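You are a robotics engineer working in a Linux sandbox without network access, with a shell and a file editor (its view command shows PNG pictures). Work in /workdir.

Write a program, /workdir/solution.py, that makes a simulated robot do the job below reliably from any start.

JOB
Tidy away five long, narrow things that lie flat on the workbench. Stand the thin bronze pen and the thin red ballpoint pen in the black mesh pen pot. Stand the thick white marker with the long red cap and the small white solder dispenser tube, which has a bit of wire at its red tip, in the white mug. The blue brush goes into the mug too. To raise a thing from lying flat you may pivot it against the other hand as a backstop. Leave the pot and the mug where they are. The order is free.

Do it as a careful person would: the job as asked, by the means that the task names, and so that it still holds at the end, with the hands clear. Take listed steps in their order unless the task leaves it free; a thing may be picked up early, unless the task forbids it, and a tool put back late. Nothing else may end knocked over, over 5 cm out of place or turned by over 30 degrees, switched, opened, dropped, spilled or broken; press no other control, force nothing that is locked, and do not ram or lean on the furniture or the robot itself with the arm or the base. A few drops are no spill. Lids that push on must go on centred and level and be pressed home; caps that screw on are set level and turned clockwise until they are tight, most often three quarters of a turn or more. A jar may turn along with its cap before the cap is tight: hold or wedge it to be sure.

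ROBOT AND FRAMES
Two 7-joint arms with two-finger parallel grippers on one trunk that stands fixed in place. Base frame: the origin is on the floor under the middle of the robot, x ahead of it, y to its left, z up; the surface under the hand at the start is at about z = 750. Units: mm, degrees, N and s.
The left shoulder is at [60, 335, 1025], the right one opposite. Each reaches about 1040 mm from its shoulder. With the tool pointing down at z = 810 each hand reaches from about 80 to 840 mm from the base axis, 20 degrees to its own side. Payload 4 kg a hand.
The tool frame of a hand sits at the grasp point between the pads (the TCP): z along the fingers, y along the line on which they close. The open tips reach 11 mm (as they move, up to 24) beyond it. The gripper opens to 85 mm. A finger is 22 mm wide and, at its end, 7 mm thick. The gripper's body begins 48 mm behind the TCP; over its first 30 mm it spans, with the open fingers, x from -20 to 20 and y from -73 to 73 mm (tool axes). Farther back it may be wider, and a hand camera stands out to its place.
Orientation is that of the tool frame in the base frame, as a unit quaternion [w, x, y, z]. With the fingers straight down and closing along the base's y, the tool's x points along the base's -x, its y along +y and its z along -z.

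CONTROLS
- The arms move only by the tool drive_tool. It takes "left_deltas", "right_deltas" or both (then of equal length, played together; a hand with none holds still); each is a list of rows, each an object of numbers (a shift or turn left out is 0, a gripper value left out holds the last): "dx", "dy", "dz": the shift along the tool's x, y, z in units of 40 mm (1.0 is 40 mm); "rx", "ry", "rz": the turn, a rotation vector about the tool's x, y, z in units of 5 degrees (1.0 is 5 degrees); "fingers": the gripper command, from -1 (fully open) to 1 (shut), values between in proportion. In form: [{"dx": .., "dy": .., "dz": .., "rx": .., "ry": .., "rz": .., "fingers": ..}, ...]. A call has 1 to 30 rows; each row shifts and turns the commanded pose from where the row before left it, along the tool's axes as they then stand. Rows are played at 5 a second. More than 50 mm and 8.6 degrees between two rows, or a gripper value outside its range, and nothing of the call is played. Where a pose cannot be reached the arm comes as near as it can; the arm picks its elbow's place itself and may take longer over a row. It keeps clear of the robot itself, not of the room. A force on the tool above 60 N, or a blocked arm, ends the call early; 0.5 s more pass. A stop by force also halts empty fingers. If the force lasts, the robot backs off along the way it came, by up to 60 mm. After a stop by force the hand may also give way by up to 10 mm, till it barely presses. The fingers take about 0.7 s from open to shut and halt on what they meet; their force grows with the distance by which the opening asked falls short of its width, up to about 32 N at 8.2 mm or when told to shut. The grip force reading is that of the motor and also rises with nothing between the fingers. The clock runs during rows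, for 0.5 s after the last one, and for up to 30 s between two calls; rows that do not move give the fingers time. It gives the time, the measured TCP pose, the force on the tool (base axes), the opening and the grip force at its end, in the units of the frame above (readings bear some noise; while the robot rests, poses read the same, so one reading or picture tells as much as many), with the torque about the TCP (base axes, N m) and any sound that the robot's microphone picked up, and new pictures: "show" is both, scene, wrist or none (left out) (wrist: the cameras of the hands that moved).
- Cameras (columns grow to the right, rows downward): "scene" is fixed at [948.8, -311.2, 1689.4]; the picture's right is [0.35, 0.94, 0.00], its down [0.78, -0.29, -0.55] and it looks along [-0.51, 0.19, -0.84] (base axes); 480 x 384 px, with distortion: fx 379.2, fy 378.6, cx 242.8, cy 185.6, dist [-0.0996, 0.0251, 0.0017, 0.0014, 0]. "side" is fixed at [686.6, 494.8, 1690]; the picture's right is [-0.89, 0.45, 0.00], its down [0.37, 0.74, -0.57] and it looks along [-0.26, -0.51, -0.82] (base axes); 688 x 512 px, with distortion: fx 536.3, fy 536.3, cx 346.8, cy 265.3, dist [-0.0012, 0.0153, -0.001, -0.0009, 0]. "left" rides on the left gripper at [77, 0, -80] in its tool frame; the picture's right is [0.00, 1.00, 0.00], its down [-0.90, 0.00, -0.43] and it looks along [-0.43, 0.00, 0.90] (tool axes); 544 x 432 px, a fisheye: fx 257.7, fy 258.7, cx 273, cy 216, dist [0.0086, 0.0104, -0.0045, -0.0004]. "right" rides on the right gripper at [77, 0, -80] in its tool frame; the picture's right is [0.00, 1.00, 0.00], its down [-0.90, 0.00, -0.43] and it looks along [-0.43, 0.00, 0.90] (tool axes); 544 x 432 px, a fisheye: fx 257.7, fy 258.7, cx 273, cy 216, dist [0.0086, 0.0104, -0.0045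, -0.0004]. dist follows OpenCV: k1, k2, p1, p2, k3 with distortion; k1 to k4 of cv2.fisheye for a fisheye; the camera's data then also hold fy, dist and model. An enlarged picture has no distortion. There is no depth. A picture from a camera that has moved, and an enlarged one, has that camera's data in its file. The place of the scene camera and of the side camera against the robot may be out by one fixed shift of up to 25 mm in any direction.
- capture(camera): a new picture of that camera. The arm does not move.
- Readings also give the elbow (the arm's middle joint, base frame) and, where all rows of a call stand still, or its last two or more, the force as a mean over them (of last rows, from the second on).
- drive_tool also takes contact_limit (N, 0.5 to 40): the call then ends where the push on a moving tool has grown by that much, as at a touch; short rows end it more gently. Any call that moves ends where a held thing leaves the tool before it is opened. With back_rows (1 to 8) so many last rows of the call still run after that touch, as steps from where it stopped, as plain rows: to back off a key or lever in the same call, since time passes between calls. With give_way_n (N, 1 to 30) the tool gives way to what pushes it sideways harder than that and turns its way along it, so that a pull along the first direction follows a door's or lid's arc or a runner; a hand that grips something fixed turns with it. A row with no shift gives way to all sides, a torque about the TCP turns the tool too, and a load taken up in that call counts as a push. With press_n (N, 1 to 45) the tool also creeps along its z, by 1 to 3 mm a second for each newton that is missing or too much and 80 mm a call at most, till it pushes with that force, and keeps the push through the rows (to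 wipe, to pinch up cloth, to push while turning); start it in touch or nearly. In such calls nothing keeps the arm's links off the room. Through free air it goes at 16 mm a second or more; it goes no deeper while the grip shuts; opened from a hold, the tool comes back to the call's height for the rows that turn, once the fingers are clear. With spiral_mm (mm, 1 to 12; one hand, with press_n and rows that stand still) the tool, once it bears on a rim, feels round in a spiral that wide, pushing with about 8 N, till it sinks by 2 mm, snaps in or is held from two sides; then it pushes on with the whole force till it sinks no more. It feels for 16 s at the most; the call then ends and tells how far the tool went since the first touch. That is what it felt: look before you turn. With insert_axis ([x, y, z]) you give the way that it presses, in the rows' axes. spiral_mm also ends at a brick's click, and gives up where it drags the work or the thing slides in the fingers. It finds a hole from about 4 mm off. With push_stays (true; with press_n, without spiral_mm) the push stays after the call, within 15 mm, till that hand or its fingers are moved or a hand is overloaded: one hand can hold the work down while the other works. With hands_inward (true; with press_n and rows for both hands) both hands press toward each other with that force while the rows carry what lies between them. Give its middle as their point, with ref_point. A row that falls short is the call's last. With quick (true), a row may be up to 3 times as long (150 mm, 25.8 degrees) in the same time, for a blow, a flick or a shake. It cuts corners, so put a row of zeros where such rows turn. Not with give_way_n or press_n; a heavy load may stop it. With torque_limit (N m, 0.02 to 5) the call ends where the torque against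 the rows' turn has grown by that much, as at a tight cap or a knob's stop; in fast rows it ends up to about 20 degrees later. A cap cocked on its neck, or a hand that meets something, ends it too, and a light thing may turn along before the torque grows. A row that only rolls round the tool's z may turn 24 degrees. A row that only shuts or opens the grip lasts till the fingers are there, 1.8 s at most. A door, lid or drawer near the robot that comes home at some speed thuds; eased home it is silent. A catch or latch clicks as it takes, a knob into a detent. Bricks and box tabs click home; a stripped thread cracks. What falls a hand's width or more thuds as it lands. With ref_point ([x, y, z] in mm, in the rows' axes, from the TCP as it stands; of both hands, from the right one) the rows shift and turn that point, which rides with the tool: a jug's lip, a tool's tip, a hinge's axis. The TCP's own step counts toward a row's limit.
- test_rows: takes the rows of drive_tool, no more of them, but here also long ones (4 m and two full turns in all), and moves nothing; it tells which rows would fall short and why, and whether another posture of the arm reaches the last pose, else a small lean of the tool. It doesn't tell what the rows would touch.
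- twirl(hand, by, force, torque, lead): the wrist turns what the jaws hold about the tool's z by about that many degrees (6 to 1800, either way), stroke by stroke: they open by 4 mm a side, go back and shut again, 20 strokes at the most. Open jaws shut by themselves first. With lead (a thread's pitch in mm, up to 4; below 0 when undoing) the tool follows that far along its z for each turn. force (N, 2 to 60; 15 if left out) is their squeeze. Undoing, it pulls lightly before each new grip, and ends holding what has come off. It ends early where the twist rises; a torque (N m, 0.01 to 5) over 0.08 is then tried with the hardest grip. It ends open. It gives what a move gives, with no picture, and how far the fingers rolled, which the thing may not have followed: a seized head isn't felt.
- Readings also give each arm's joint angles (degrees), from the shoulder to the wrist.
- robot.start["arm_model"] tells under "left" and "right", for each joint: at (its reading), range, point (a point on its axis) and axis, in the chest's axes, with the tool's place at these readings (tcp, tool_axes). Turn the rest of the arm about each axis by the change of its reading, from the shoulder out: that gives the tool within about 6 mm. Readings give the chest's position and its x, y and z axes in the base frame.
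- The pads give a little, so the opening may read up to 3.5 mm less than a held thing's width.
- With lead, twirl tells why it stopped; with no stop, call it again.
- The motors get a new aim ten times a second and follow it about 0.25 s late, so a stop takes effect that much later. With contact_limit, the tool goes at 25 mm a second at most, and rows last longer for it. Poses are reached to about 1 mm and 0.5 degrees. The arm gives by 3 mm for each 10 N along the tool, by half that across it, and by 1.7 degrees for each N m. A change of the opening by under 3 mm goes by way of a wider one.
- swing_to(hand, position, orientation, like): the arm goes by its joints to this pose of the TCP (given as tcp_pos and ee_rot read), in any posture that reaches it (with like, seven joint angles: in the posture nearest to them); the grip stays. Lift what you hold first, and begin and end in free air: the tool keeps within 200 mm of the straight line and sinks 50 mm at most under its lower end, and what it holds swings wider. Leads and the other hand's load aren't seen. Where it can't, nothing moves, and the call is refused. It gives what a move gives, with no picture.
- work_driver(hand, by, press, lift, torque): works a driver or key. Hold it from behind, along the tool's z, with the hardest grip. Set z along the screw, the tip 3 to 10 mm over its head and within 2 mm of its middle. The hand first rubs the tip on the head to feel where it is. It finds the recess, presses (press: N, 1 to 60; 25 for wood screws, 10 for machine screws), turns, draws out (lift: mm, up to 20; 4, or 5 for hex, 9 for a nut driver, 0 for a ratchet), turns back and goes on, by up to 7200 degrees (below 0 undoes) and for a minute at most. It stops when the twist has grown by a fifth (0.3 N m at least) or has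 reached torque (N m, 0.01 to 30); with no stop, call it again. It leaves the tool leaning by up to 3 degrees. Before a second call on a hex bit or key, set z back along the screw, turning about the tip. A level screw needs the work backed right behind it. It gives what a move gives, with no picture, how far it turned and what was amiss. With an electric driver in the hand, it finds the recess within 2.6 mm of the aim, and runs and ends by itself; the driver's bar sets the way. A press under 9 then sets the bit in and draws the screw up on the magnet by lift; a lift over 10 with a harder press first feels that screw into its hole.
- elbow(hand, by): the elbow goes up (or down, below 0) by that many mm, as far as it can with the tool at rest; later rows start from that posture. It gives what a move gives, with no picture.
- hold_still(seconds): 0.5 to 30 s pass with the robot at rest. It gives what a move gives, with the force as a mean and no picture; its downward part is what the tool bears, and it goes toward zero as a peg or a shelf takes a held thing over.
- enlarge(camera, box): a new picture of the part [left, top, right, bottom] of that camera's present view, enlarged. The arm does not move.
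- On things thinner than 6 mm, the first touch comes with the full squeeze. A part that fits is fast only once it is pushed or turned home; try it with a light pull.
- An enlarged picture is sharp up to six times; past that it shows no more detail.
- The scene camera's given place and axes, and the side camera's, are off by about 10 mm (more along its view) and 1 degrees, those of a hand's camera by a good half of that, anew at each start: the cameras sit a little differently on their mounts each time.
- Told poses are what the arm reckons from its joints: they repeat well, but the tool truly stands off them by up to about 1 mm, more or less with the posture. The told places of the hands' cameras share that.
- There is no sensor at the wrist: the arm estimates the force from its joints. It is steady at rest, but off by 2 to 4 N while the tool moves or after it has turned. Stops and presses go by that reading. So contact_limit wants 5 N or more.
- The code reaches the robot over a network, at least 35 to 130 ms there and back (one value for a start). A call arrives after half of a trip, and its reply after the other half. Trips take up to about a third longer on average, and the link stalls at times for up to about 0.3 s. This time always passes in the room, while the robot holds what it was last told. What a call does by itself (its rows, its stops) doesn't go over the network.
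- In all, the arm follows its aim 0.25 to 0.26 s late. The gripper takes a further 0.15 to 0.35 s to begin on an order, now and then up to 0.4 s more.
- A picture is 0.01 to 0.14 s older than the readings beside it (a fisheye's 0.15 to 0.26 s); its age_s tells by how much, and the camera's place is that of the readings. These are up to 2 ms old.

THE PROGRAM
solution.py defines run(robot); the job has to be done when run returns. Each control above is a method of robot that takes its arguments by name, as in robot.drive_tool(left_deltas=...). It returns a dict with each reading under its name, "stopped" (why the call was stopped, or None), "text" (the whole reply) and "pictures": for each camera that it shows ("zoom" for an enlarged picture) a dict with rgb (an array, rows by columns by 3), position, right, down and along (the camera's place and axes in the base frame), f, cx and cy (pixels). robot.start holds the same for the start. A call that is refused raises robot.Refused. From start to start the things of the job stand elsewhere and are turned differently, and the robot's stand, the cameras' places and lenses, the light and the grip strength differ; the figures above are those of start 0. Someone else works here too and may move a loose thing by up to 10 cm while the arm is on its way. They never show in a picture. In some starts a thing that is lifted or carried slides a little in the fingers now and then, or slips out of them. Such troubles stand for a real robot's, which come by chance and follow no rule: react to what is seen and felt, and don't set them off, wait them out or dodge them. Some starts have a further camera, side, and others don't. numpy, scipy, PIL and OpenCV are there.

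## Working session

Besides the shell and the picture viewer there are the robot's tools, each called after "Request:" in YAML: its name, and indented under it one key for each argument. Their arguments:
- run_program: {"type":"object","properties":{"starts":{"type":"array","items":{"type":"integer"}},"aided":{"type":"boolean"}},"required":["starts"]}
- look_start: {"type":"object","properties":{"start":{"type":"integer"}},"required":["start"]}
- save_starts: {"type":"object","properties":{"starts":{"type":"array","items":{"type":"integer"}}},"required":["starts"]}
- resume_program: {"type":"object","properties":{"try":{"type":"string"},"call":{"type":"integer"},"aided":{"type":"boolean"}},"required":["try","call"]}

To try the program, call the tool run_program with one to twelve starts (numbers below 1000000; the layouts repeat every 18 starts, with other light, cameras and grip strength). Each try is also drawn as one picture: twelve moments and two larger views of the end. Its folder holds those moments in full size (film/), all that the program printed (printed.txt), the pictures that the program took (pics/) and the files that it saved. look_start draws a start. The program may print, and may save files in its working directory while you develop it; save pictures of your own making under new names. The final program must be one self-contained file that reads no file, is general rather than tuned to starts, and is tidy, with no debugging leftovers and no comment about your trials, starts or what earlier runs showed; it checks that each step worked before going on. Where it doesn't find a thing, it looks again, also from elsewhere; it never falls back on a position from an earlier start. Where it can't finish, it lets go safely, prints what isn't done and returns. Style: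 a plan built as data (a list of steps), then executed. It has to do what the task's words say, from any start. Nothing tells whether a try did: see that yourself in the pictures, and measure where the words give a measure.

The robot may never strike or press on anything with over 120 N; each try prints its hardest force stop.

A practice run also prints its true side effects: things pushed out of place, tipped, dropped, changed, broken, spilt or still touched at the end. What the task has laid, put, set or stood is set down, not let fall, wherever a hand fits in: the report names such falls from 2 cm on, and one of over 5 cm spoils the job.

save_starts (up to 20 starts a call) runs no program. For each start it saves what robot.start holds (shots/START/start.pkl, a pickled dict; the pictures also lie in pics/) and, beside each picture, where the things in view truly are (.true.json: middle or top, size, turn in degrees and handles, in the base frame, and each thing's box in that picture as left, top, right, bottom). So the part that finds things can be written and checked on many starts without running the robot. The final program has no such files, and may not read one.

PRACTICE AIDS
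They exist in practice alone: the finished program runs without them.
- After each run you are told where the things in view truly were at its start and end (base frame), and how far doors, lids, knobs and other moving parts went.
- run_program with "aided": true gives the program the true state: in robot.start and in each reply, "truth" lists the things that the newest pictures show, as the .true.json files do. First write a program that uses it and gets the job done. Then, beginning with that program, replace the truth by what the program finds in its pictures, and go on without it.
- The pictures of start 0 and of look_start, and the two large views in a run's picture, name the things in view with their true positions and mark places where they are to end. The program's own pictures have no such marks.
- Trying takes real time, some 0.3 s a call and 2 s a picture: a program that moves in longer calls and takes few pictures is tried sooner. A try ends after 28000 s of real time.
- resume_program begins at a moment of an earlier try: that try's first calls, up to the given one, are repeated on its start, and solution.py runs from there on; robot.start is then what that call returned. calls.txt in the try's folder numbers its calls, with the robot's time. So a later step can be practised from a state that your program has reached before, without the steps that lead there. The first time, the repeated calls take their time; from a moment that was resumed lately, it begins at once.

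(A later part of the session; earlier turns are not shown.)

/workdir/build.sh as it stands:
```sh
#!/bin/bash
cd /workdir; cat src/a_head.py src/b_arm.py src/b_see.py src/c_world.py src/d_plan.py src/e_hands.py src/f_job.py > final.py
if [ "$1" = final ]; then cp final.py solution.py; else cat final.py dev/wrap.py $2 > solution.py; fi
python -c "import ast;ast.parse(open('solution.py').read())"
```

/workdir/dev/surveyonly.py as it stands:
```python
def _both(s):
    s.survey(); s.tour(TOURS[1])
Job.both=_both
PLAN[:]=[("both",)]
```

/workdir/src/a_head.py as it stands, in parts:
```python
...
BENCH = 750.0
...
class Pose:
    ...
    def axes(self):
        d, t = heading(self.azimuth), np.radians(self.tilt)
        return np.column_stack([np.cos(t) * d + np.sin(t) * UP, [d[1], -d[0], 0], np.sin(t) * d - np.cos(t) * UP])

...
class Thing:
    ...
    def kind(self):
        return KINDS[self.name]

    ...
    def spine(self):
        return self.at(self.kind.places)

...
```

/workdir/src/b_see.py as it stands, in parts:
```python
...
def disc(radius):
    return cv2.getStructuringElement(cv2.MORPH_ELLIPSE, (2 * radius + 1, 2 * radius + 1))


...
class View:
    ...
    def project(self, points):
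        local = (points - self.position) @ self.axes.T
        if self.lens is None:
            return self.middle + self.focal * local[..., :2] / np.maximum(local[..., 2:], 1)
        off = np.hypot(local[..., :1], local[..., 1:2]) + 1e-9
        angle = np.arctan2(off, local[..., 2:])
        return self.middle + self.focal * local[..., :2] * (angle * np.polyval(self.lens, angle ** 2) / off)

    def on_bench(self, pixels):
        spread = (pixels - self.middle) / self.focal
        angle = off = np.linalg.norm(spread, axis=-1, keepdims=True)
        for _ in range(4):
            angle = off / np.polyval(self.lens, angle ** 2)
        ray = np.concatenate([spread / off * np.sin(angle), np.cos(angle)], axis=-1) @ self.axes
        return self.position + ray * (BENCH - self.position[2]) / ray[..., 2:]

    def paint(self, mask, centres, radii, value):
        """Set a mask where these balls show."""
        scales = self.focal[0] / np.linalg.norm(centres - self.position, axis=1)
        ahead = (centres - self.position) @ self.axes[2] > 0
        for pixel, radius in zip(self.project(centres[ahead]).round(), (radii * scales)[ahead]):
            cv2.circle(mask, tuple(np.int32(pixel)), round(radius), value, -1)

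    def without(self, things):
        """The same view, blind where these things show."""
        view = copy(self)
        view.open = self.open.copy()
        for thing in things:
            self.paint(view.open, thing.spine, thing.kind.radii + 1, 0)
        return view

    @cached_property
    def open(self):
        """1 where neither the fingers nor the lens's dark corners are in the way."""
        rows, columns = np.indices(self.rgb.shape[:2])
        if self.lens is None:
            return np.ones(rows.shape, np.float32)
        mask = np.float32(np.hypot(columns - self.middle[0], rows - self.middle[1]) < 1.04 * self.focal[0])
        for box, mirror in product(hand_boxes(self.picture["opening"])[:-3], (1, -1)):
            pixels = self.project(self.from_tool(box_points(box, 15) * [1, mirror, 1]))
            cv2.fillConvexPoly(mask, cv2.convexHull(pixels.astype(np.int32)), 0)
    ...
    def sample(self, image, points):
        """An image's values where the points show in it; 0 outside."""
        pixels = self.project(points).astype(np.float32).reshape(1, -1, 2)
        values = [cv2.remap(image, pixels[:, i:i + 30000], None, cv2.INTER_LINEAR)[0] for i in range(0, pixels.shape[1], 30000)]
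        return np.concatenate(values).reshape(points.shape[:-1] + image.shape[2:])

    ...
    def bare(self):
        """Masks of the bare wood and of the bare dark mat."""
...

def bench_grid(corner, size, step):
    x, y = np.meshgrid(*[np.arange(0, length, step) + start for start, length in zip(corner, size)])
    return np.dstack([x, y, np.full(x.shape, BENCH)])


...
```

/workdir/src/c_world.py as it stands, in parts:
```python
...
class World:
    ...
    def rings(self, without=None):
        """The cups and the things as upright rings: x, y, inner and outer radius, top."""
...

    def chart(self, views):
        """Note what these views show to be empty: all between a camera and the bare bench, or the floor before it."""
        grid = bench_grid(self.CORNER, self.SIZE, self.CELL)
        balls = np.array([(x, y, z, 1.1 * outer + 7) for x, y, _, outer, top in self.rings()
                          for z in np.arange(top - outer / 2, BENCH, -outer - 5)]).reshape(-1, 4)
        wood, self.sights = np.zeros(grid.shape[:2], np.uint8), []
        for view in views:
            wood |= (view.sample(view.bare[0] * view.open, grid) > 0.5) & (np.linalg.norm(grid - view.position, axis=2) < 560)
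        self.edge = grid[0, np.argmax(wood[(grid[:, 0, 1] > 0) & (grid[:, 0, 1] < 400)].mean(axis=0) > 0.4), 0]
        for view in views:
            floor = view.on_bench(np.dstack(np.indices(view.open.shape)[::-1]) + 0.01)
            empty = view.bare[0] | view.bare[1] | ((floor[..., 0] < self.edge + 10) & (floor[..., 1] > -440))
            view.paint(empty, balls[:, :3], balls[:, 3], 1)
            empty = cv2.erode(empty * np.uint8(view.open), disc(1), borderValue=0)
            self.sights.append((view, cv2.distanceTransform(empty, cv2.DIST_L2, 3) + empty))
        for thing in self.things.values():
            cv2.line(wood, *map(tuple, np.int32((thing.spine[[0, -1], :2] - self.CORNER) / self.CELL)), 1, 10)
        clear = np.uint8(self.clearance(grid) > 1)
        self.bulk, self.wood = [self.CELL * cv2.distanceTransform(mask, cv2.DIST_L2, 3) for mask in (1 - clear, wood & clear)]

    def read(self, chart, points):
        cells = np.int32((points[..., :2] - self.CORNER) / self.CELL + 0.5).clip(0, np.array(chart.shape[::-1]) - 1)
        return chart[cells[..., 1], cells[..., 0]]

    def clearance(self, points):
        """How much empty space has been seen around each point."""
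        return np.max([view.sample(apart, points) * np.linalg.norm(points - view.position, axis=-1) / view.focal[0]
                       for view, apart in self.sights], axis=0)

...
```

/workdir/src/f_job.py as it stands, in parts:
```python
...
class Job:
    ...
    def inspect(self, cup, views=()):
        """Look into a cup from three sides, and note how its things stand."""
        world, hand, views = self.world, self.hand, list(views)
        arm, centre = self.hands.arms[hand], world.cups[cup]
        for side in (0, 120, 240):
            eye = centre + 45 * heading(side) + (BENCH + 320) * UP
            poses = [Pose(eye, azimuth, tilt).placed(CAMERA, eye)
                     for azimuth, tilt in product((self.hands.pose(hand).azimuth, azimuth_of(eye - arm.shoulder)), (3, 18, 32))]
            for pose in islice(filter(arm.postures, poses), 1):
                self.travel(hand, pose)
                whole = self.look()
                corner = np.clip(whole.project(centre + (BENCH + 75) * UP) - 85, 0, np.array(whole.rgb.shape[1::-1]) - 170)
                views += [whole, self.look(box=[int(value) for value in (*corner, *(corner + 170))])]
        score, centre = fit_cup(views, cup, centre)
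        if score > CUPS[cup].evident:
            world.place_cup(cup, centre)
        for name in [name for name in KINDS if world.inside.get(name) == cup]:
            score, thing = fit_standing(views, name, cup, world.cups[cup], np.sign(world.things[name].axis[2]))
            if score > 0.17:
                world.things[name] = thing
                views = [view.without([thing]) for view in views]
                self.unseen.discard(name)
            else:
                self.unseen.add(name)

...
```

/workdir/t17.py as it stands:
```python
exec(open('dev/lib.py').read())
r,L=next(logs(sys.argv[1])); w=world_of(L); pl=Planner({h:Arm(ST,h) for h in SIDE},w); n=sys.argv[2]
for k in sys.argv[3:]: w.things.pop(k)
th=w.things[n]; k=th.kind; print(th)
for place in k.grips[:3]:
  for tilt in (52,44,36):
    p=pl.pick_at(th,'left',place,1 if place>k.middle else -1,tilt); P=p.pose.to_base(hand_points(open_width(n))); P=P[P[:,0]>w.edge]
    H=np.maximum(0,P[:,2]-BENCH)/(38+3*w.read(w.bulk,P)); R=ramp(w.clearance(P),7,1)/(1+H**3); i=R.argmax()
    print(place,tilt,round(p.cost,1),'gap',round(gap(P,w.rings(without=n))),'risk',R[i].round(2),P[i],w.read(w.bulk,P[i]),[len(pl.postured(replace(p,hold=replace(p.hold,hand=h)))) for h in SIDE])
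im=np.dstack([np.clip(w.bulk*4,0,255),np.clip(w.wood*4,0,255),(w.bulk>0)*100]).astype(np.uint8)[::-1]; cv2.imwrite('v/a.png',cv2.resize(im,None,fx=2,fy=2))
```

View /workdir/v/a.png

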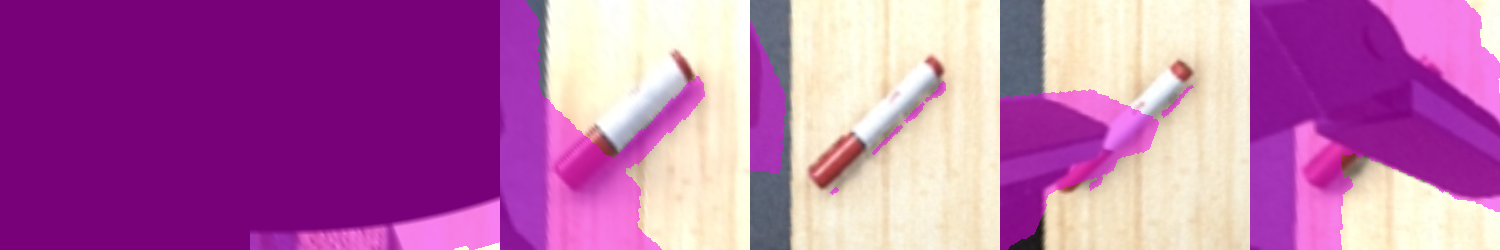

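```bash
cd /workdir; export OMP_NUM_THREADS=1; python - <<'E'
s=open('src/b_see.py').read()
a=s.index('    @cached_property\n    def bare'); b=s.index('def bench_grid')
s=s[:a]+'''    def bare(self, shadowed):
        """Masks of the bare wood and of the bare dark mat. Where `shadowed` is set, faint marks are taken for shadows."""
        light, red, yellow = np.moveaxis(self.tones, 2, 0)
        around = (cv2.medianBlur(np.uint8(np.clip(128 + 100 * self.tones, 0, 255)), 21) - 127.5) / 100
        lighter, redder, yellower = np.moveaxis(cv2.GaussianBlur(self.tones - around, None, 0.7), 2, 0)
        wood = (light > -0.75) & (abs(red) < 0.2) & (yellow < 0.35) & (red + yellow > -0.3 - 1.2 * np.maximum(light, 0))
        even = (lighter > -0.2) & (redder + yellower + 0.7 * lighter > -0.085)
        wood = cv2.morphologyEx(wood & (even | shadowed), cv2.MORPH_OPEN, disc(2))
        _, blots, sizes, _ = cv2.connectedComponentsWithStats(1 - wood)
        mat = (light < -1.2) & (red + yellow < -0.9) & (abs(light - cv2.blur(light, (7, 7))) < 0.25)
        mat = cv2.dilate(cv2.morphologyEx(np.uint8(mat), cv2.MORPH_OPEN, disc(9)), disc(7))
        return wood | (sizes[:, cv2.CC_STAT_AREA] < 6)[blots], mat


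'''+s[b:]
a=s.index('    def paint'); b=s.index('    @cached_property\n    def open')
s=s[:a]+'''    def showing(self, centres, radii):
        """A mask of where these balls show."""
        mask, sight = np.zeros(self.rgb.shape[:2], np.uint8), centres - self.position
        for pixel, radius, ahead in zip(self.project(centres), radii * self.focal[0] / np.linalg.norm(sight, axis=1), sight @ self.axes[2]):
            if ahead > 0:
                cv2.circle(mask, tuple(np.int32(pixel.round())), round(radius), 1, -1)
        return mask

    def without(self, thing):
        """The same view, blind where a thing shows."""
        view = copy(self)
        view.open = self.open * (1 - self.showing(thing.spine, thing.kind.radii + 1))
        return view

'''+s[b:]
open('src/b_see.py','w').write(s)
s=open('src/f_job.py').read()
s=s.replace('view.without([thing])','view.without(thing)')
open('src/f_job.py','w').write(s)
s=open('src/c_world.py').read()
a=s.index('    def chart'); b=s.index('    def read')
s=s[:a]+'''    def chart(self, views):
        """Note what these views show to be empty: all between a camera and the bare bench, or the floor before it."""
        grid = bench_grid(self.CORNER, self.SIZE, self.CELL)
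        balls = np.array([(x, y, z, outer) for x, y, _, outer, top in self.rings()
                          for z in np.arange(top - outer / 2, BENCH, -outer - 5)]).reshape(-1, 4)
        centres, radii = balls[:, :3], balls[:, 3]
        masks = [view.bare(view.showing(centres, radii + 22)) for view in views]
        wooden = np.any([(view.sample(wood * view.open, grid) > 0.5) & (np.linalg.norm(grid - view.position, axis=2) < 600)
                         for view, (wood, _) in zip(views, masks)], axis=0).astype(np.uint8)
        self.edge = grid[0, np.argmax(wooden[abs(grid[:, 0, 1] - 200) < 200].mean(axis=0) > 0.4), 0]
        self.sights = []
        for view, (wood, mat) in zip(views, masks):
            floor = view.on_bench(np.dstack(np.indices(wood.shape)[::-1]) + 0.01)
            empty = wood | mat | view.showing(centres, 1.1 * radii + 6) | ((floor[..., 0] < self.edge + 10) & (floor[..., 1] > -440))
            self.sights.append((view, cv2.distanceTransform(empty | (view.open == 0), cv2.DIST_L2, 3) * view.open))
        for thing in self.things.values():
            cv2.line(wooden, *map(tuple, np.int32((thing.spine[[0, -1], :2] - self.CORNER) / self.CELL)), 1, 10)
        clear = np.uint8(self.clearance(grid) > 1)
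        self.bulk, self.wood = [self.CELL * cv2.distanceTransform(mask, cv2.DIST_L2, 3) for mask in (1 - clear, wooden & clear)]

'''+s[b:]
open('src/c_world.py','w').write(s)
E
python t17.py runs/008_start7 marker "solder tube" | head -8; ./build.sh dev dev/surveyonly.py
```

```text
Thing(name='marker', centre=array([350., 282., 759.]), axis=array([-0.7, -0.7,  0. ]))
38 52 72.3 gap 30 risk 0.72 [280.4 259.3 777.6] 0.0 [0, 0]
38 44 71.9 gap 37 risk 0.72 [280.4 255.8 777.8] 0.0 [0, 0]
38 36 54.7 gap 40 risk 0.55 [284.5 260.4 785.7] 0.0 [0, 0]
-38 52 0.0 gap 40 risk 0.01 [397.2 327.6 909.4] 0.0 [2, 0]
-38 44 0.0 gap 40 risk 0.01 [403.9 323.6 903.4] 0.0 [3, 0]
-38 36 0.0 gap 40 risk 0.02 [384.8 326.  899.2] 0.0 [4, 0]
46 52 72.3 gap 26 risk 0.72 [279.2 249.1 777.6] 0.0 [0, 0]
```

Request:
run_program:
  starts: [4,6,8,10,12,15]
  aided: true

```text
start 4: the program ran to its end; ended at 0 s after 0 calls; force stops 0; side effects: none; picture: runs/009_start4/film.png
truly, at the start (base frame, mm): bronze pen middle [663.0, -430.0, 755.0], turned -43.0 degrees; pen pot middle [526.0, 33.0, 799.0], turned 6.0 degrees; pen middle [286.0, 2.0, 755.0], turned 88.0 degrees; antistatic brush middle [463.0, 351.0, 756.0], turned 148.0 degrees; mug middle [392.0, -104.0, 799.0], turned -77.0 degrees; marker pen middle [339.0, 167.0, 759.0], turned 97.0 degrees; solder wire dispenser middle [448.0, 140.0, 758.0], turned -90.0 degrees; leather desk pad middle [474.0, -138.0, 751.0], turned -179.0 degrees; red hook-up wire middle [468.0, -286.0, 784.0]; blue hook-up wire middle [463.0, -284.0, 782.0]; debug adapter middle [516.0, -213.0, 766.0], turned 180.0 degrees; black hook-up wire middle [470.0, -287.0, 781.0]; ribbon cable middle [514.0, -237.0, 766.0], turned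 to -0.0 degrees (shut 0.0, open 80.0); orange hook-up wire middle [475.0, -288.0, 778.0]; ribbon cable middle [514.0, -254.0, 768.0], turned to 0.0 degrees (shut 0.0, open 80.0); teal hook-up wire middle [478.0, -289.0, 775.0]
truly, at the end (base frame, mm): bronze pen middle [663.0, -430.0, 755.0], turned -43.0 degrees; pen pot middle [526.0, 33.0, 799.0], turned 6.0 degrees; pen middle [286.0, 2.0, 755.0], turned 88.0 degrees; antistatic brush middle [463.0, 351.0, 756.0], turned 148.0 degrees; mug middle [392.0, -104.0, 799.0], turned -77.0 degrees; marker pen middle [339.0, 167.0, 759.0], turned 97.0 degrees; solder wire dispenser middle [448.0, 140.0, 758.0], turned -90.0 degrees; leather desk pad middle [474.0, -138.0, 751.0], turned -179.0 degrees; red hook-up wire middle [468.0, -286.0, 784.0]; blue hook-up wire middle [463.0, -284.0, 782.0]; debug adapter middle [516.0, -213.0, 766.0], turned 180.0 degrees; black hook-up wire middle [470.0, -287.0, 781.0]; ribbon cable middle [514.0, -237.0, 766.0], turned to -0.0 degrees (shut 0.0, open 80.0); orange hook-up wire middle [475.0, -288.0, 778.0]; ribbon cable middle [514.0, -254.0, 768.0], turned to 0.0 degrees (shut 0.0, open 80.0); teal hook-up wire middle [478.0, -289.0, 775.0]
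truly, parts that move: ribbon cable turns from 0 (shut) to 80 (open) degrees: -0 at the start, -0 to -0 on the way, -0 at the end; ribbon cable turns from 0 (shut) to 80 (open) degrees: 0 at the start, 0 to 0 on the way, 0 at the end

start 6: the program ran to its end; ended at 0 s after 0 calls; force stops 0; side effects: none; picture: runs/009_start6/film.png
truly, at the start (base frame, mm): bronze pen middle [713.0, -430.0, 755.0], turned -43.0 degrees; pen pot middle [456.0, 55.0, 799.0], turned 87.0 degrees; pen middle [357.0, 125.0, 755.0], turned 111.0 degrees; antistatic brush middle [597.0, 103.0, 756.0], turned 92.0 degrees; mug middle [446.0, -138.0, 799.0], turned -99.0 degrees; marker pen middle [363.0, 331.0, 759.0], turned 74.0 degrees; solder wire dispenser middle [498.0, 140.0, 758.0], turned -90.0 degrees; red hook-up wire middle [518.0, -286.0, 784.0]; blue hook-up wire middle [513.0, -284.0, 782.0]; black hook-up wire middle [520.0, -287.0, 781.0]; orange hook-up wire middle [525.0, -288.0, 778.0]; black test probe middle [460.0, -267.0, 756.0], turned -85.0 degrees; teal hook-up wire middle [528.0, -289.0, 775.0]; red test probe middle [431.0, -280.0, 756.0], turned -87.0 degrees; debug adapter middle [566.0, -213.0, 766.0], turned 180.0 degrees; circuit board middle [486.0, -366.0, 786.0], turned 177.0 degrees
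truly, at the end (base frame, mm): bronze pen middle [713.0, -430.0, 755.0], turned -43.0 degrees; pen pot middle [456.0, 55.0, 799.0], turned 87.0 degrees; pen middle [357.0, 125.0, 755.0], turned 111.0 degrees; antistatic brush middle [597.0, 103.0, 756.0], turned 92.0 degrees; mug middle [446.0, -138.0, 799.0], turned -99.0 degrees; marker pen middle [363.0, 331.0, 759.0], turned 74.0 degrees; solder wire dispenser middle [498.0, 140.0, 758.0], turned -90.0 degrees; red hook-up wire middle [518.0, -286.0, 784.0]; blue hook-up wire middle [513.0, -284.0, 782.0]; black hook-up wire middle [520.0, -287.0, 781.0]; orange hook-up wire middle [525.0, -288.0, 778.0]; black test probe middle [460.0, -267.0, 756.0], turned -85.0 degrees; teal hook-up wire middle [528.0, -289.0, 775.0]; red test probe middle [431.0, -280.0, 756.0], turned -87.0 degrees; debug adapter middle [566.0, -213.0, 766.0], turned 180.0 degrees; circuit board middle [486.0, -366.0, 786.0], turned 177.0 degrees

start 8: the program ran to its end; ended at 0 s after 0 calls; force stops 0; side effects: none; picture: runs/009_start8/film.png
truly, at the start (base frame, mm): bronze pen middle [713.0, -430.0, 755.0], turned -43.0 degrees; pen pot middle [498.0, 21.0, 799.0], turned 6.0 degrees; pen middle [375.0, 60.0, 755.0], turned -90.0 degrees; antistatic brush middle [536.0, 460.0, 756.0], turned 20.0 degrees; mug middle [439.0, -144.0, 799.0], turned -21.0 degrees; marker pen middle [393.0, 341.0, 759.0], turned 43.0 degrees; solder wire dispenser middle [498.0, 140.0, 758.0], turned -90.0 degrees; red hook-up wire middle [518.0, -286.0, 784.0]; blue hook-up wire middle [513.0, -284.0, 782.0]; leather desk pad middle [524.0, -138.0, 751.0], turned -179.0 degrees; black hook-up wire middle [520.0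, -287.0, 781.0]; orange hook-up wire middle [525.0, -288.0, 778.0]; debug adapter middle [566.0, -213.0, 766.0], turned 180.0 degrees; black test probe middle [460.0, -267.0, 756.0], turned -85.0 degrees; teal hook-up wire middle [528.0, -289.0, 775.0]; ribbon cable middle [564.0, -237.0, 766.0], turned to -0.0 degrees (shut 0.0, open 80.0)
truly, at the end (base frame, mm): bronze pen middle [713.0, -430.0, 755.0], turned -43.0 degrees; pen pot middle [498.0, 21.0, 799.0], turned 6.0 degrees; pen middle [375.0, 60.0, 755.0], turned -90.0 degrees; antistatic brush middle [536.0, 460.0, 756.0], turned 20.0 degrees; mug middle [439.0, -144.0, 799.0], turned -21.0 degrees; marker pen middle [393.0, 341.0, 759.0], turned 43.0 degrees; solder wire dispenser middle [498.0, 140.0, 758.0], turned -90.0 degrees; red hook-up wire middle [518.0, -286.0, 784.0]; blue hook-up wire middle [513.0, -284.0, 782.0]; leather desk pad middle [524.0, -138.0, 751.0], turned -179.0 degrees; black hook-up wire middle [520.0, -287.0, 781.0]; orange hook-up wire middle [525.0, -288.0, 778.0]; debug adapter middle [566.0, -213.0, 766.0], turned 180.0 degrees; black test probe middle [460.0, -267.0, 756.0], turned -85.0 degrees; teal hook-up wire middle [528.0, -289.0, 775.0]; ribbon cable middle [564.0, -237.0, 766.0], turned to -0.0 degrees (shut 0.0, open 80.0)
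truly, parts that move: ribbon cable turns from 0 (shut) to 80 (open) degrees: -0 at the start, -0 to -0 on the way, -0 at the end

start 10: the program ran to its end; ended at 0 s after 0 calls; force stops 0; side effects: none; picture: runs/009_start10/film.png
truly, at the start (base frame, mm): bronze pen middle [763.0, -430.0, 755.0], turned -43.0 degrees; pen pot middle [559.0, 53.0, 799.0], turned -43.0 degrees; pen middle [425.0, 60.0, 755.0], turned -90.0 degrees; antistatic brush middle [617.0, 469.0, 756.0], turned 113.0 degrees; mug middle [516.0, -136.0, 799.0], turned -65.0 degrees; marker pen middle [420.0, 326.0, 759.0], turned 93.0 degrees; solder wire dispenser middle [548.0, 140.0, 758.0], turned -90.0 degrees; leather desk pad middle [574.0, -138.0, 751.0], turned -179.0 degrees; blue hook-up wire middle [563.0, -284.0, 782.0]; red hook-up wire middle [568.0, -286.0, 784.0]; black test probe middle [510.0, -267.0, 756.0], turned -85.0 degrees; black hook-up wire middle [570.0, -287.0, 781.0]; red test probe middle [481.0, -280.0, 756.0], turned -87.0 degrees; orange hook-up wire middle [575.0, -288.0, 778.0]; debug adapter middle [616.0, -213.0, 766.0], turned 180.0 degrees; teal hook-up wire middle [578.0, -289.0, 775.0]
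truly, at the end (base frame, mm): bronze pen middle [763.0, -430.0, 755.0], turned -43.0 degrees; pen pot middle [559.0, 53.0, 799.0], turned -43.0 degrees; pen middle [425.0, 60.0, 755.0], turned -90.0 degrees; antistatic brush middle [617.0, 469.0, 756.0], turned 113.0 degrees; mug middle [516.0, -136.0, 799.0], turned -65.0 degrees; marker pen middle [420.0, 326.0, 759.0], turned 93.0 degrees; solder wire dispenser middle [548.0, 140.0, 758.0], turned -90.0 degrees; leather desk pad middle [574.0, -138.0, 751.0], turned -179.0 degrees; blue hook-up wire middle [563.0, -284.0, 782.0]; red hook-up wire middle [568.0, -286.0, 784.0]; black test probe middle [510.0, -267.0, 756.0], turned -85.0 degrees; black hook-up wire middle [570.0, -287.0, 781.0]; red test probe middle [481.0, -280.0, 756.0], turned -87.0 degrees; orange hook-up wire middle [575.0, -288.0, 778.0]; debug adapter middle [616.0, -213.0, 766.0], turned 180.0 degrees; teal hook-up wire middle [578.0, -289.0, 775.0]

start 12: the program ran to its end; ended at 0 s after 0 calls; force stops 0; side effects: none; picture: runs/009_start12/film.png
truly, at the start (base frame, mm): bronze pen middle [763.0, -430.0, 755.0], turned -43.0 degrees; pen pot middle [576.0, 51.0, 799.0], turned -38.0 degrees; pen middle [425.0, 38.0, 755.0], turned 131.0 degrees; antistatic brush middle [523.0, 446.0, 756.0], turned -117.0 degrees; mug middle [652.0, -77.0, 799.0], turned 16.0 degrees; marker pen middle [440.0, 230.0, 759.0], turned -90.0 degrees; solder wire dispenser middle [548.0, 140.0, 758.0], turned -90.0 degrees; cartridge fuse middle [695.0, 100.0, 753.0], turned -11.0 degrees; soldering iron cord middle [771.0, 262.0, 757.0]; cartridge fuse middle [695.0, 50.0, 753.0], turned -11.0 degrees
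truly, at the end (base frame, mm): bronze pen middle [763.0, -430.0, 755.0], turned -43.0 degrees; pen pot middle [576.0, 51.0, 799.0], turned -38.0 degrees; pen middle [425.0, 38.0, 755.0], turned 131.0 degrees; antistatic brush middle [523.0, 446.0, 756.0], turned -117.0 degrees; mug middle [652.0, -77.0, 799.0], turned 16.0 degrees; marker pen middle [440.0, 230.0, 759.0], turned -90.0 degrees; solder wire dispenser middle [548.0, 140.0, 758.0], turned -90.0 degrees; cartridge fuse middle [695.0, 100.0, 753.0], turned -11.0 degrees; soldering iron cord middle [771.0, 262.0, 757.0]; cartridge fuse middle [695.0, 50.0, 753.0], turned -11.0 degrees

start 15: the program ran to its end; ended at 0 s after 0 calls; force stops 0; side effects: none; picture: runs/009_start15/film.png
truly, at the start (base frame, mm): bronze pen middle [763.0, -430.0, 755.0], turned -43.0 degrees; pen pot middle [769.0, -64.0, 799.0], turned 90.0 degrees; pen middle [443.0, 49.0, 755.0], turned -93.0 degrees; antistatic brush middle [425.0, 217.0, 756.0], turned -55.0 degrees; mug middle [478.0, -120.0, 799.0], turned -58.0 degrees; marker pen middle [446.0, 327.0, 759.0], turned -7.0 degrees; solder wire dispenser middle [548.0, 140.0, 758.0], turned -90.0 degrees; probe needle seven middle [467.0, -491.0, 789.0], slid to -0.0 (shut 0.0, open 12.0); probe needle six middle [483.0, -495.0, 790.0], slid to -0.0 (shut 0.0, open 12.0); probe needle five middle [491.0, -494.0, 789.0], slid to -0.0 (shut 0.0, open 12.0); needle post seven middle [481.0, -454.0, 787.0], turned to 0.0 degrees (shut 0.0, open 25.0); red test lead middle [452.0, -626.0, 759.0]; needle post six middle [495.0, -455.0, 787.0], turned to 0.0 degrees (shut 0.0, open 25.0); test lead clip middle [536.0, -515.0, 797.0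], turned 176.0 degrees; needle post five middle [509.0, -456.0, 787.0], turned to 0.0 degrees (shut 0.0, open 25.0); probe needle four middle [522.0, -454.0, 789.0], slid to 0.0 (shut 0.0, open 12.0)
truly, at the end (base frame, mm): bronze pen middle [763.0, -430.0, 755.0], turned -43.0 degrees; pen pot middle [769.0, -64.0, 799.0], turned 90.0 degrees; pen middle [443.0, 49.0, 755.0], turned -93.0 degrees; antistatic brush middle [425.0, 217.0, 756.0], turned -55.0 degrees; mug middle [478.0, -120.0, 799.0], turned -58.0 degrees; marker pen middle [446.0, 327.0, 759.0], turned -7.0 degrees; solder wire dispenser middle [548.0, 140.0, 758.0], turned -90.0 degrees; probe needle seven middle [467.0, -491.0, 789.0], slid to -0.0 (shut 0.0, open 12.0); probe needle six middle [483.0, -495.0, 790.0], slid to -0.0 (shut 0.0, open 12.0); probe needle five middle [491.0, -494.0, 789.0], slid to -0.0 (shut 0.0, open 12.0); needle post seven middle [481.0, -454.0, 787.0], turned to 0.0 degrees (shut 0.0, open 25.0); red test lead middle [452.0, -626.0, 759.0]; needle post six middle [495.0, -455.0, 787.0], turned to 0.0 degrees (shut 0.0, open 25.0); test lead clip middle [536.0, -515.0, 797.0], turned 176.0 degrees; needle post five middle [509.0, -456.0, 787.0], turned to 0.0 degrees (shut 0.0, open 25.0); probe needle four middle [522.0, -454.0, 789.0], slid to 0.0 (shut 0.0, open 12.0)
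truly, parts that move: probe needle seven slides from 0 (shut) to 12 (open) mm: -0 at the start, -0 to -0 on the way, -0 at the end; probe needle six slides from 0 (shut) to 12 (open) mm: -0 at the start, -0 to -0 on the way, -0 at the end; probe needle five slides from 0 (shut) to 12 (open) mm: -0 at the start, -0 to -0 on the way, -0 at the end; needle post seven turns from 0 (shut) to 25 (open) degrees: 0 at the start, 0 to 0 on the way, 0 at the end; needle post six turns from 0 (shut) to 25 (open) degrees: 0 at the start, 0 to 0 on the way, 0 at the end; needle post five turns from 0 (shut) to 25 (open) degrees: 0 at the start, 0 to 0 on the way, 0 at the end; probe needle four slides from 0 (shut) to 12 (open) mm: 0 at the start, 0 to 0 on the way, 0 at the end
```

```bash
cd /workdir; head -c 2500 runs/009_start4/printed.txt; echo; wc -l src/*.py dev/wrap.py; cat build.sh
```

```text
Traceback (most recent call last):
  File "solution.py", line 1418, in run
    try: _run(robot); print('END',T(),'calls',TR['n'],'cpu',round(time.process_time()))
         ~~~~^^^^^^^
  File "solution.py", line 1348, in run
    getattr(job, step)(*arguments)
    ~~~~~~~~~~~~~~~~~~^^^^^^^^^^^^
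  File "solution.py", line 1423, in _both
    s.survey(); s.tour(TOURS[1])
    ~~~~~~~~^^
  File "solution.py", line 1150, in survey
    views += self.tour(viewpoints)
             ~~~~~~~~~^^^^^^^^^^^^
  File "solution.py", line 1114, in tour
    self.work_with(hand)
    ~~~~~~~~~~~~~~^^^^^^
  File "solution.py", line 1102, in work_with
    self.park("left" if hand == "right" else "right")
    ~~~~~~~~~^^^^^^^^^^^^^^^^^^^^^^^^^^^^^^^^^^^^^^^^
  File "solution.py", line 1099, in park
    self.travel(hand, pose)
    ~~~~~~~~~~~^^^^^^^^^^^^
  File "solution.py", line 1088, in travel
    up, stops, high = self.planner.transfer(hand, hands.pose(hand), hands.joints(hand), pose, postures)
                      ~~~~~~~~~~~~~~~~~~~~~^^^^^^^^^^^^^^^^^^^^^^^^^^^^^^^^^^^^^^^^^^^^^^^^^^^^^^^^^^^^
  File "solution.py", line 854, in transfer
    stops = [np.array([0, 5, 0, 85, 0, 90, (first[6] + last[6]) / 2])] * drawn_in + [last]
            ~~~~~~~~~~~~~~~~~~~~~~~~~~~~~~~~~~~~~~~~~~~~~~~~~~~~~~~~~~~^~~~~~~~~~
TypeError: can't multiply sequence by non-int of type 'numpy.bool'

                                                                                                                                                                                                                                                                                                                                                                                                                                                                                                                                                                                                                                                                                                                                                                                                                                                                                                                                                                                                                                                                                                                                                                     
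  207 src/a_head.py
  131 src/b_arm.py
  340 src/b_see.py
   84 src/c_world.py
  216 src/d_plan.py
   89 src/e_hands.py
  284 src/f_job.py
   70 dev/wrap.py
 1421 total
#!/bin/bash
cd /workdir; cat src/a_head.py src/b_arm.py src/b_see.py src/c_world.py src/d_plan.py src/e_hands.py src/f_job.py > final.py
if [ "$1" = final ]; then cp final.py solution.py; else cat final.py dev/wrap.py $2 > solution.py; fi
python -c "import ast;ast.parse(open('solution.py').read())"
```

```bash
cd /workdir; cat src/a_head.py src/b_arm.py
```

```text
"""Stand two pens in the pen pot, and the solder tube, the marker and the brush in the mug.

A lying thing is gripped near one end with the hand leaning back over that end. A quarter turn about
the closing line then brings it upright, and it is lowered into its cup until it stands on the bottom.
Lengths are in mm and angles in degrees, in the base frame.
"""
from copy import copy
from dataclasses import dataclass, replace
from functools import cached_property, lru_cache
from itertools import combinations, islice, product

import cv2
import numpy as np
from scipy.optimize import least_squares
from scipy.spatial.transform import Rotation

PLAN = [
    ("survey",),
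    ("stand", "solder tube", "mug"),
    ("stand", "marker", "mug"),
    ("stand", "brush", "mug"),
    ("stand", "red pen", "pot"),
    ("stand", "bronze pen", "pot"),
    ("check",),
    ("finish",),
]


@dataclass(frozen=True)
class Kind:
    """A long thing. Places on it are measured from its middle, positive toward its head."""
    length: float
    width: float
    height: float   # of its axis over the bench, when it lies
    grips: tuple    # places to hold it for standing it up, best first; the nearer end goes on top
    middle: float   # where to hold it for laying it elsewhere
    parts: tuple    # (from, to, width, colour)
    stances: tuple = ((0, 0),)  # ways to let it go in the cup: lean away from the wrist, height over the floor
    slope: float = 0.0          # how its head rises, when it lies

    @property
    def places(self):
        return np.linspace(-0.49, 0.49, 21) * self.length

    @property
    def radii(self):
        """The radius at each of the places; beyond the coloured parts are only tips and wire."""
        radii = np.full(len(self.places), 2.5)
        for first, last, width, _ in self.parts:
            radii[(self.places >= first - 2) & (self.places <= last + 2)] = width / 2
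        return radii

    @property
    def marks(self):
        """Where to look at it: place, width, colour and number of the part; -1 and -2 are beyond its ends."""
        rows = [(place, width, colour, number) for number, (first, last, width, colour) in enumerate(self.parts)
                for place in np.linspace(first + 1, last - 1, 2 + (last - first) // 6)]
        for step in (7, 13, 19):
            rows += [(self.parts[0][0] - step, self.width, self.parts[0][3], -1),
                     (self.parts[-1][1] + step, self.width, self.parts[-1][3], -2)]
        return [np.array(column) for column in zip(*rows)]


# In the order in which they are looked for: what is easily told apart comes first.
KINDS = {
    "marker": Kind(135, 18, 9, (38, -38, 46, -46, 28, -28), 0,
                   ((-67, -58, 16, "red"), (-58, 19, 16, "white"), (21, 67, 18, "red"))),
    "brush": Kind(142, 14, 10, (44, -42, -50, 52, -32), -20,
                  ((-70, -15, 13, "blue"), (-15, 26, 8, "blue"), (26, 70, 12, "blue")), slope=6.5),
    "solder tube": Kind(125, 16, 8, (7, 2), -24, ((-62, -24, 16, "white"), (-24, 13, 16, "white"), (13, 20, 11, "red")),
                        ((8, 0), (14, 0), (14, 5), (14, 10))),
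    "red pen": Kind(142, 10, 5, (-36, 36, -45, 44, -26, 26), 0,
                    ((-62, -22, 10, "red"), (-22, 18, 10, "red"), (18, 52, 10, "black"))),
    "bronze pen": Kind(130, 10, 5, (32, -32, 40, -24, 24), 0,
                       ((-62, -20, 10, "bronze"), (-20, 20, 10, "bronze"), (20, 62, 10, "bronze"))),
}


@dataclass(frozen=True)
class CupKind:
    outer: float
    inner: float
    floor: float    # heights over the bench
    rim: float
    handle: float   # how far a handle reaches from the axis
    colour: str
    mesh: bool
    evident: float  # the likeness from which it counts as seen


CUPS = {"mug": CupKind(39, 35, 9, 98, 78, "white", False, 0.3), "pot": CupKind(40, 37, 4, 97, 0, "dark", True, 0.45)}

BENCH = 750.0
CRUISE = 1010.0     # a TCP this high passes over everything on the near part of the bench
TIP = 24.4          # how far the nearly shut finger tips reach beyond the TCP
CAMERA = np.array([77.0, 0.0, -80.0])   # in the tool frame
UP = np.array([0.0, 0.0, 1.0])
SIDE = {"left": 1, "right": -1}

# Rounds of views over the bench, the second for looking again: x, y, azimuth and tilt of the hand.
TOURS = [
    {"right": [(400, -170, 90, 10), (600, -380, 20, 22), (560, -120, 0, 15)],
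     "left": [(400, 170, -90, 10), (480, 380, -20, 12), (560, 90, 0, 15)]},
    {"right": [(400, -360, 30, 10), (580, -300, -50, 12), (380, -40, 10, 15)],
     "left": [(360, 400, 30, 12), (560, 330, 50, 15), (380, 180, -10, 15)]},
]


class Trouble(Exception):
    """A step did not work as planned."""


# ---------------------------------------------------------------- geometry

def heading(azimuth):
    angle = np.radians(azimuth)
    return np.stack([np.cos(angle), np.sin(angle), np.zeros_like(angle)], axis=-1)


def azimuth_of(v):
    return float(np.degrees(np.arctan2(v[1], v[0])))


def wrap(angle):
    return (angle + 180) % 360 - 180


def unit(v):
    return v / np.linalg.norm(v, axis=-1, keepdims=True)


def level(v):
    return v * [1, 1, 0]


@dataclass(frozen=True)
class Pose:
    """A tool pose whose closing line is level. The hand camera is on the side `azimuth`; a positive
    tilt swings the fingers from straight down toward that side."""
    p: np.ndarray
    azimuth: float
    tilt: float

    @property
    def axes(self):
        d, t = heading(self.azimuth), np.radians(self.tilt)
        return np.column_stack([np.cos(t) * d + np.sin(t) * UP, [d[1], -d[0], 0], np.sin(t) * d - np.cos(t) * UP])

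    def shifted(self, by):
        return replace(self, p=self.p + by)

    def at_height(self, z):
        return self.shifted((z - self.p[2]) * UP)

    def placed(self, local, point):
        """The same orientation, with the tool's point `local` at `point`."""
        return replace(self, p=point - self.axes @ local)

    def to_base(self, local):
        return self.p + local @ self.axes.T

    def to_tool(self, point):
        return (point - self.p) @ self.axes


def path_through(poses, step=30.0, turn=6.0):
    """Even steps along straight legs through the poses, without the first."""
    path = []
    for a, b in zip(poses, poses[1:]):
        spin, tip = b.azimuth - a.azimuth, b.tilt - a.tilt
        count = int(np.ceil(max(np.linalg.norm(b.p - a.p) / step, np.hypot(spin, tip) / turn, 1e-6)))
        path += [Pose(a.p + (b.p - a.p) * u, a.azimuth + spin * u, a.tilt + tip * u)
                 for u in np.arange(1, count + 1) / count]
    return path


@dataclass(frozen=True)
class Thing:
    """A long thing, or with rows of centres and axes many guesses at it."""
    name: str
    centre: np.ndarray
    axis: np.ndarray    # toward its head

    @property
    def kind(self):
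        return KINDS[self.name]

    def at(self, places):
        return self.centre + np.multiply.outer(places, self.axis)

    @property
    def spine(self):
        return self.at(self.kind.places)

    def slipped(self, grip, along, turn):
        """The held thing, in the tool frame, after it has slid along itself and turned about the place `grip`."""
        angle = np.radians(turn)[..., None]
        axis = np.cos(angle) * self.axis + np.sin(angle) * np.cross([0, 1, 0], self.axis)
        return Thing(self.name, self.at(grip) + axis * (along - grip)[..., None], axis)


def lying(name, x, y, azimuth):
    kind = KINDS[name]
    centre = np.stack(np.broadcast_arrays(x, y, BENCH + kind.height), axis=-1)
    return Thing(name, centre, unit(heading(azimuth) + np.tan(np.radians(kind.slope)) * UP))


# ---------------------------------------------------------------- the robot's shape and reach

class Arm:
    """Kinematics of one arm. Joint angles are in degrees."""

    def __init__(self, start, hand):
        model = start["arm_model"][hand]
        origin, chest = np.array(start["chest position"]), np.array(start["chest axes"])
        self.side = SIDE[hand]
        self.zero, self.limits = np.array(model["at"]), np.array(model["range"])
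        self.points, self.axes = origin + np.array(model["point"]) @ chest, unit(np.array(model["axis"]) @ chest)
        self.tcp = origin + np.array(model["tcp"]) @ chest
        self.tool = Rotation.from_matrix((np.array(model["tool_axes"]) @ chest).T).as_matrix()
        self.skew = np.array([np.cross(np.eye(3), axis) for axis in self.axes])
        self.shoulder, self.wrist = self.points[1], (self.points[5] - self.tcp) @ self.tool
        self.span = np.linalg.norm(np.diff(self.points[1::2], axis=0), axis=1).sum()

    def forward(self, q):
        """TCP, tool axes, and a point and the axis of each joint."""
        angle = np.radians(q - self.zero)[:, None, None]
        turns = np.eye(3) + np.sin(angle) * self.skew + (1 - np.cos(angle)) * self.skew @ self.skew
        turn, shift, points, axes = np.eye(3), np.zeros(3), np.empty((7, 3)), np.empty((7, 3))
        for i in range(7):
            points[i], axes[i] = turn @ self.points[i] + shift, turn @ self.axes[i]
            turn = turn @ turns[i]
            shift = points[i] - turn @ self.points[i]
        return turn @ self.tcp + shift, turn @ self.tool, points, axes

    def inverse(self, q, pose):
        """The joints that reach a nearby pose by the least motion, as the arm's own controller does."""
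        goal = pose.axes
        for _ in range(12):
            p, tool, points, axes = self.forward(q)
            turn = goal @ tool.T
            error = np.r_[(pose.p - p) / 1000, (turn - turn.T)[[2, 0, 1], [1, 2, 0]] / 2]
            if np.abs(error).max() < 3e-4:
                return q
            jacobian = np.vstack([np.cross(axes, (p - points) / 1000).T, axes.T])
            step = np.degrees(jacobian.T @ np.linalg.solve(jacobian @ jacobian.T + 1e-5 * np.eye(6), error))
            q = q + step * min(1, 15 / np.abs(step).max())
        return None

    def room(self, q):
        """Degrees left to the nearest joint limit, or to a straight elbow."""
        return min((q - self.limits[:, 0]).min(), (self.limits[:, 1] - q).min(), q[3] - 12)

    def upright(self, q):
        """Whether the elbow is high and on its own side, clear of the bench and of the other arm."""
        elbow = self.forward(q)[2][3]
        return elbow[2] > BENCH + 340 and 60 < self.side * elbow[1] < 690

    def follow(self, q, path, margin=4.0):
        """The joints at the end of a path and the least room on the way; None if it can't be followed."""
        least = 90.0
        for pose in path:
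            before, q = q, self.inverse(q, pose)
            if q is None or np.abs(q - before).max() > 25:
                return None
            least = min(least, self.room(q))
            if least < min(margin, self.room(before)) or not self.upright(q):
                return None
        return q, least

    def postures(self, pose, near=None):
        """Elbow-up postures that reach a pose, the most comfortable first."""
        if np.linalg.norm(pose.to_base(self.wrist) - self.shoulder) > self.span:
            return []
        yaw = azimuth_of(pose.p - self.shoulder) * self.axes[0, 2]
        found = []
        for swivel, lap in product((0, -40, 40), (0, -360, 360)):
            q = np.array([yaw + 0.95 * swivel, 30, swivel, 90, 0, 60, 0])
            p, tool = self.forward(q)[:2]
            first = azimuth_of(tool[:, 0])
            spin = wrap(pose.azimuth - first) + lap
            if abs(spin) > 235:
                continue
            for between in path_through([Pose(p, first, 0), Pose(pose.p, first + spin, pose.tilt)], 80, 20):
                q = self.inverse(q, between)
                if q is None:
                    break
            if q is not None and self.room(q) > 4 and self.upright(q):
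                found.append(q)
        return sorted(found, key=lambda q: -min(self.room(q), 20) + (0 if near is None else np.abs(q - near).max() / 15))


def hand_boxes(opening):
    """One half of the hand as boxes in the tool frame, the finger first: the ranges of x, y and z."""
    y = opening / 2
    return [
        (-11, 11, y, y + 7.5, -14, TIP), (-7, 7, y + 7.5, y + 14, -14, 18), (-14, 14, y, y + 23, -33, -16),
        (-14, 14, y + 23, y + 29, -33, -20),
        (-20, 20, y, y + 12, -48, -18), (-14, 14, y + 12, y + 38, -46, -33), (-14, 14, 30, min(y + 47, 70), -58, -46),
        (-14, 14, 40, 68, -80, -58), (-20, 20, 0, 42, -103, -48), (-53, -30, 0, 17, -121, -85),
        (62, 97, 0, 15, -117, -84), (38, 77, 0, 45, -165, -139),
    ]


def box_points(box, step):
    return np.array(list(product(*[np.linspace(a, b, 2 + int((b - a) // step)) for a, b in zip(box[::2], box[1::2])])))


@lru_cache(maxsize=None)
def hand_points(opening):
    """Points all over the gripper and the wrist, in the tool frame."""
    parts = [box_points(box, 12) for box in hand_boxes(opening)]
    parts.append(np.array([(38 if z > -260 else 50) * heading(a) + z * UP
                           for a in range(0, 181, 20) for z in range(-103, -350, -16)]))
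    half = np.vstack(parts)
    return np.vstack([half, half * [1, -1, 1]])


def gaps(points, rings):
    """Distance, up to 40, from each point to the nearest of some upright rings: x, y, inner and outer radius, top."""
    result = np.full(len(points), 40.0)
    low = points[:, 2] < rings[:, 4].max() + 40
    if low.any():
        points = points[low]
        reach = rings[:, 3:4] + 40
        rings = rings[(rings[:, 4] > points[:, 2].min() - 40) & (rings[:, :2] > points[:, :2].min(0) - reach).all(1)
                      & (rings[:, :2] < points[:, :2].max(0) + reach).all(1)]
        radius = np.sqrt((points[:, :1] - rings[:, 0]) ** 2 + (points[:, 1:2] - rings[:, 1]) ** 2)
        beside, over = np.maximum(radius - rings[:, 3], rings[:, 2] - radius), points[:, 2:] - rings[:, 4]
        apart = np.where((beside > 0) & (over > 0), np.sqrt(beside ** 2 + over ** 2), np.maximum(beside, over))
        result[low] = apart.min(axis=1, initial=40.0)
    return result


def gap(points, rings):
    return float(gaps(points, rings).min())
```

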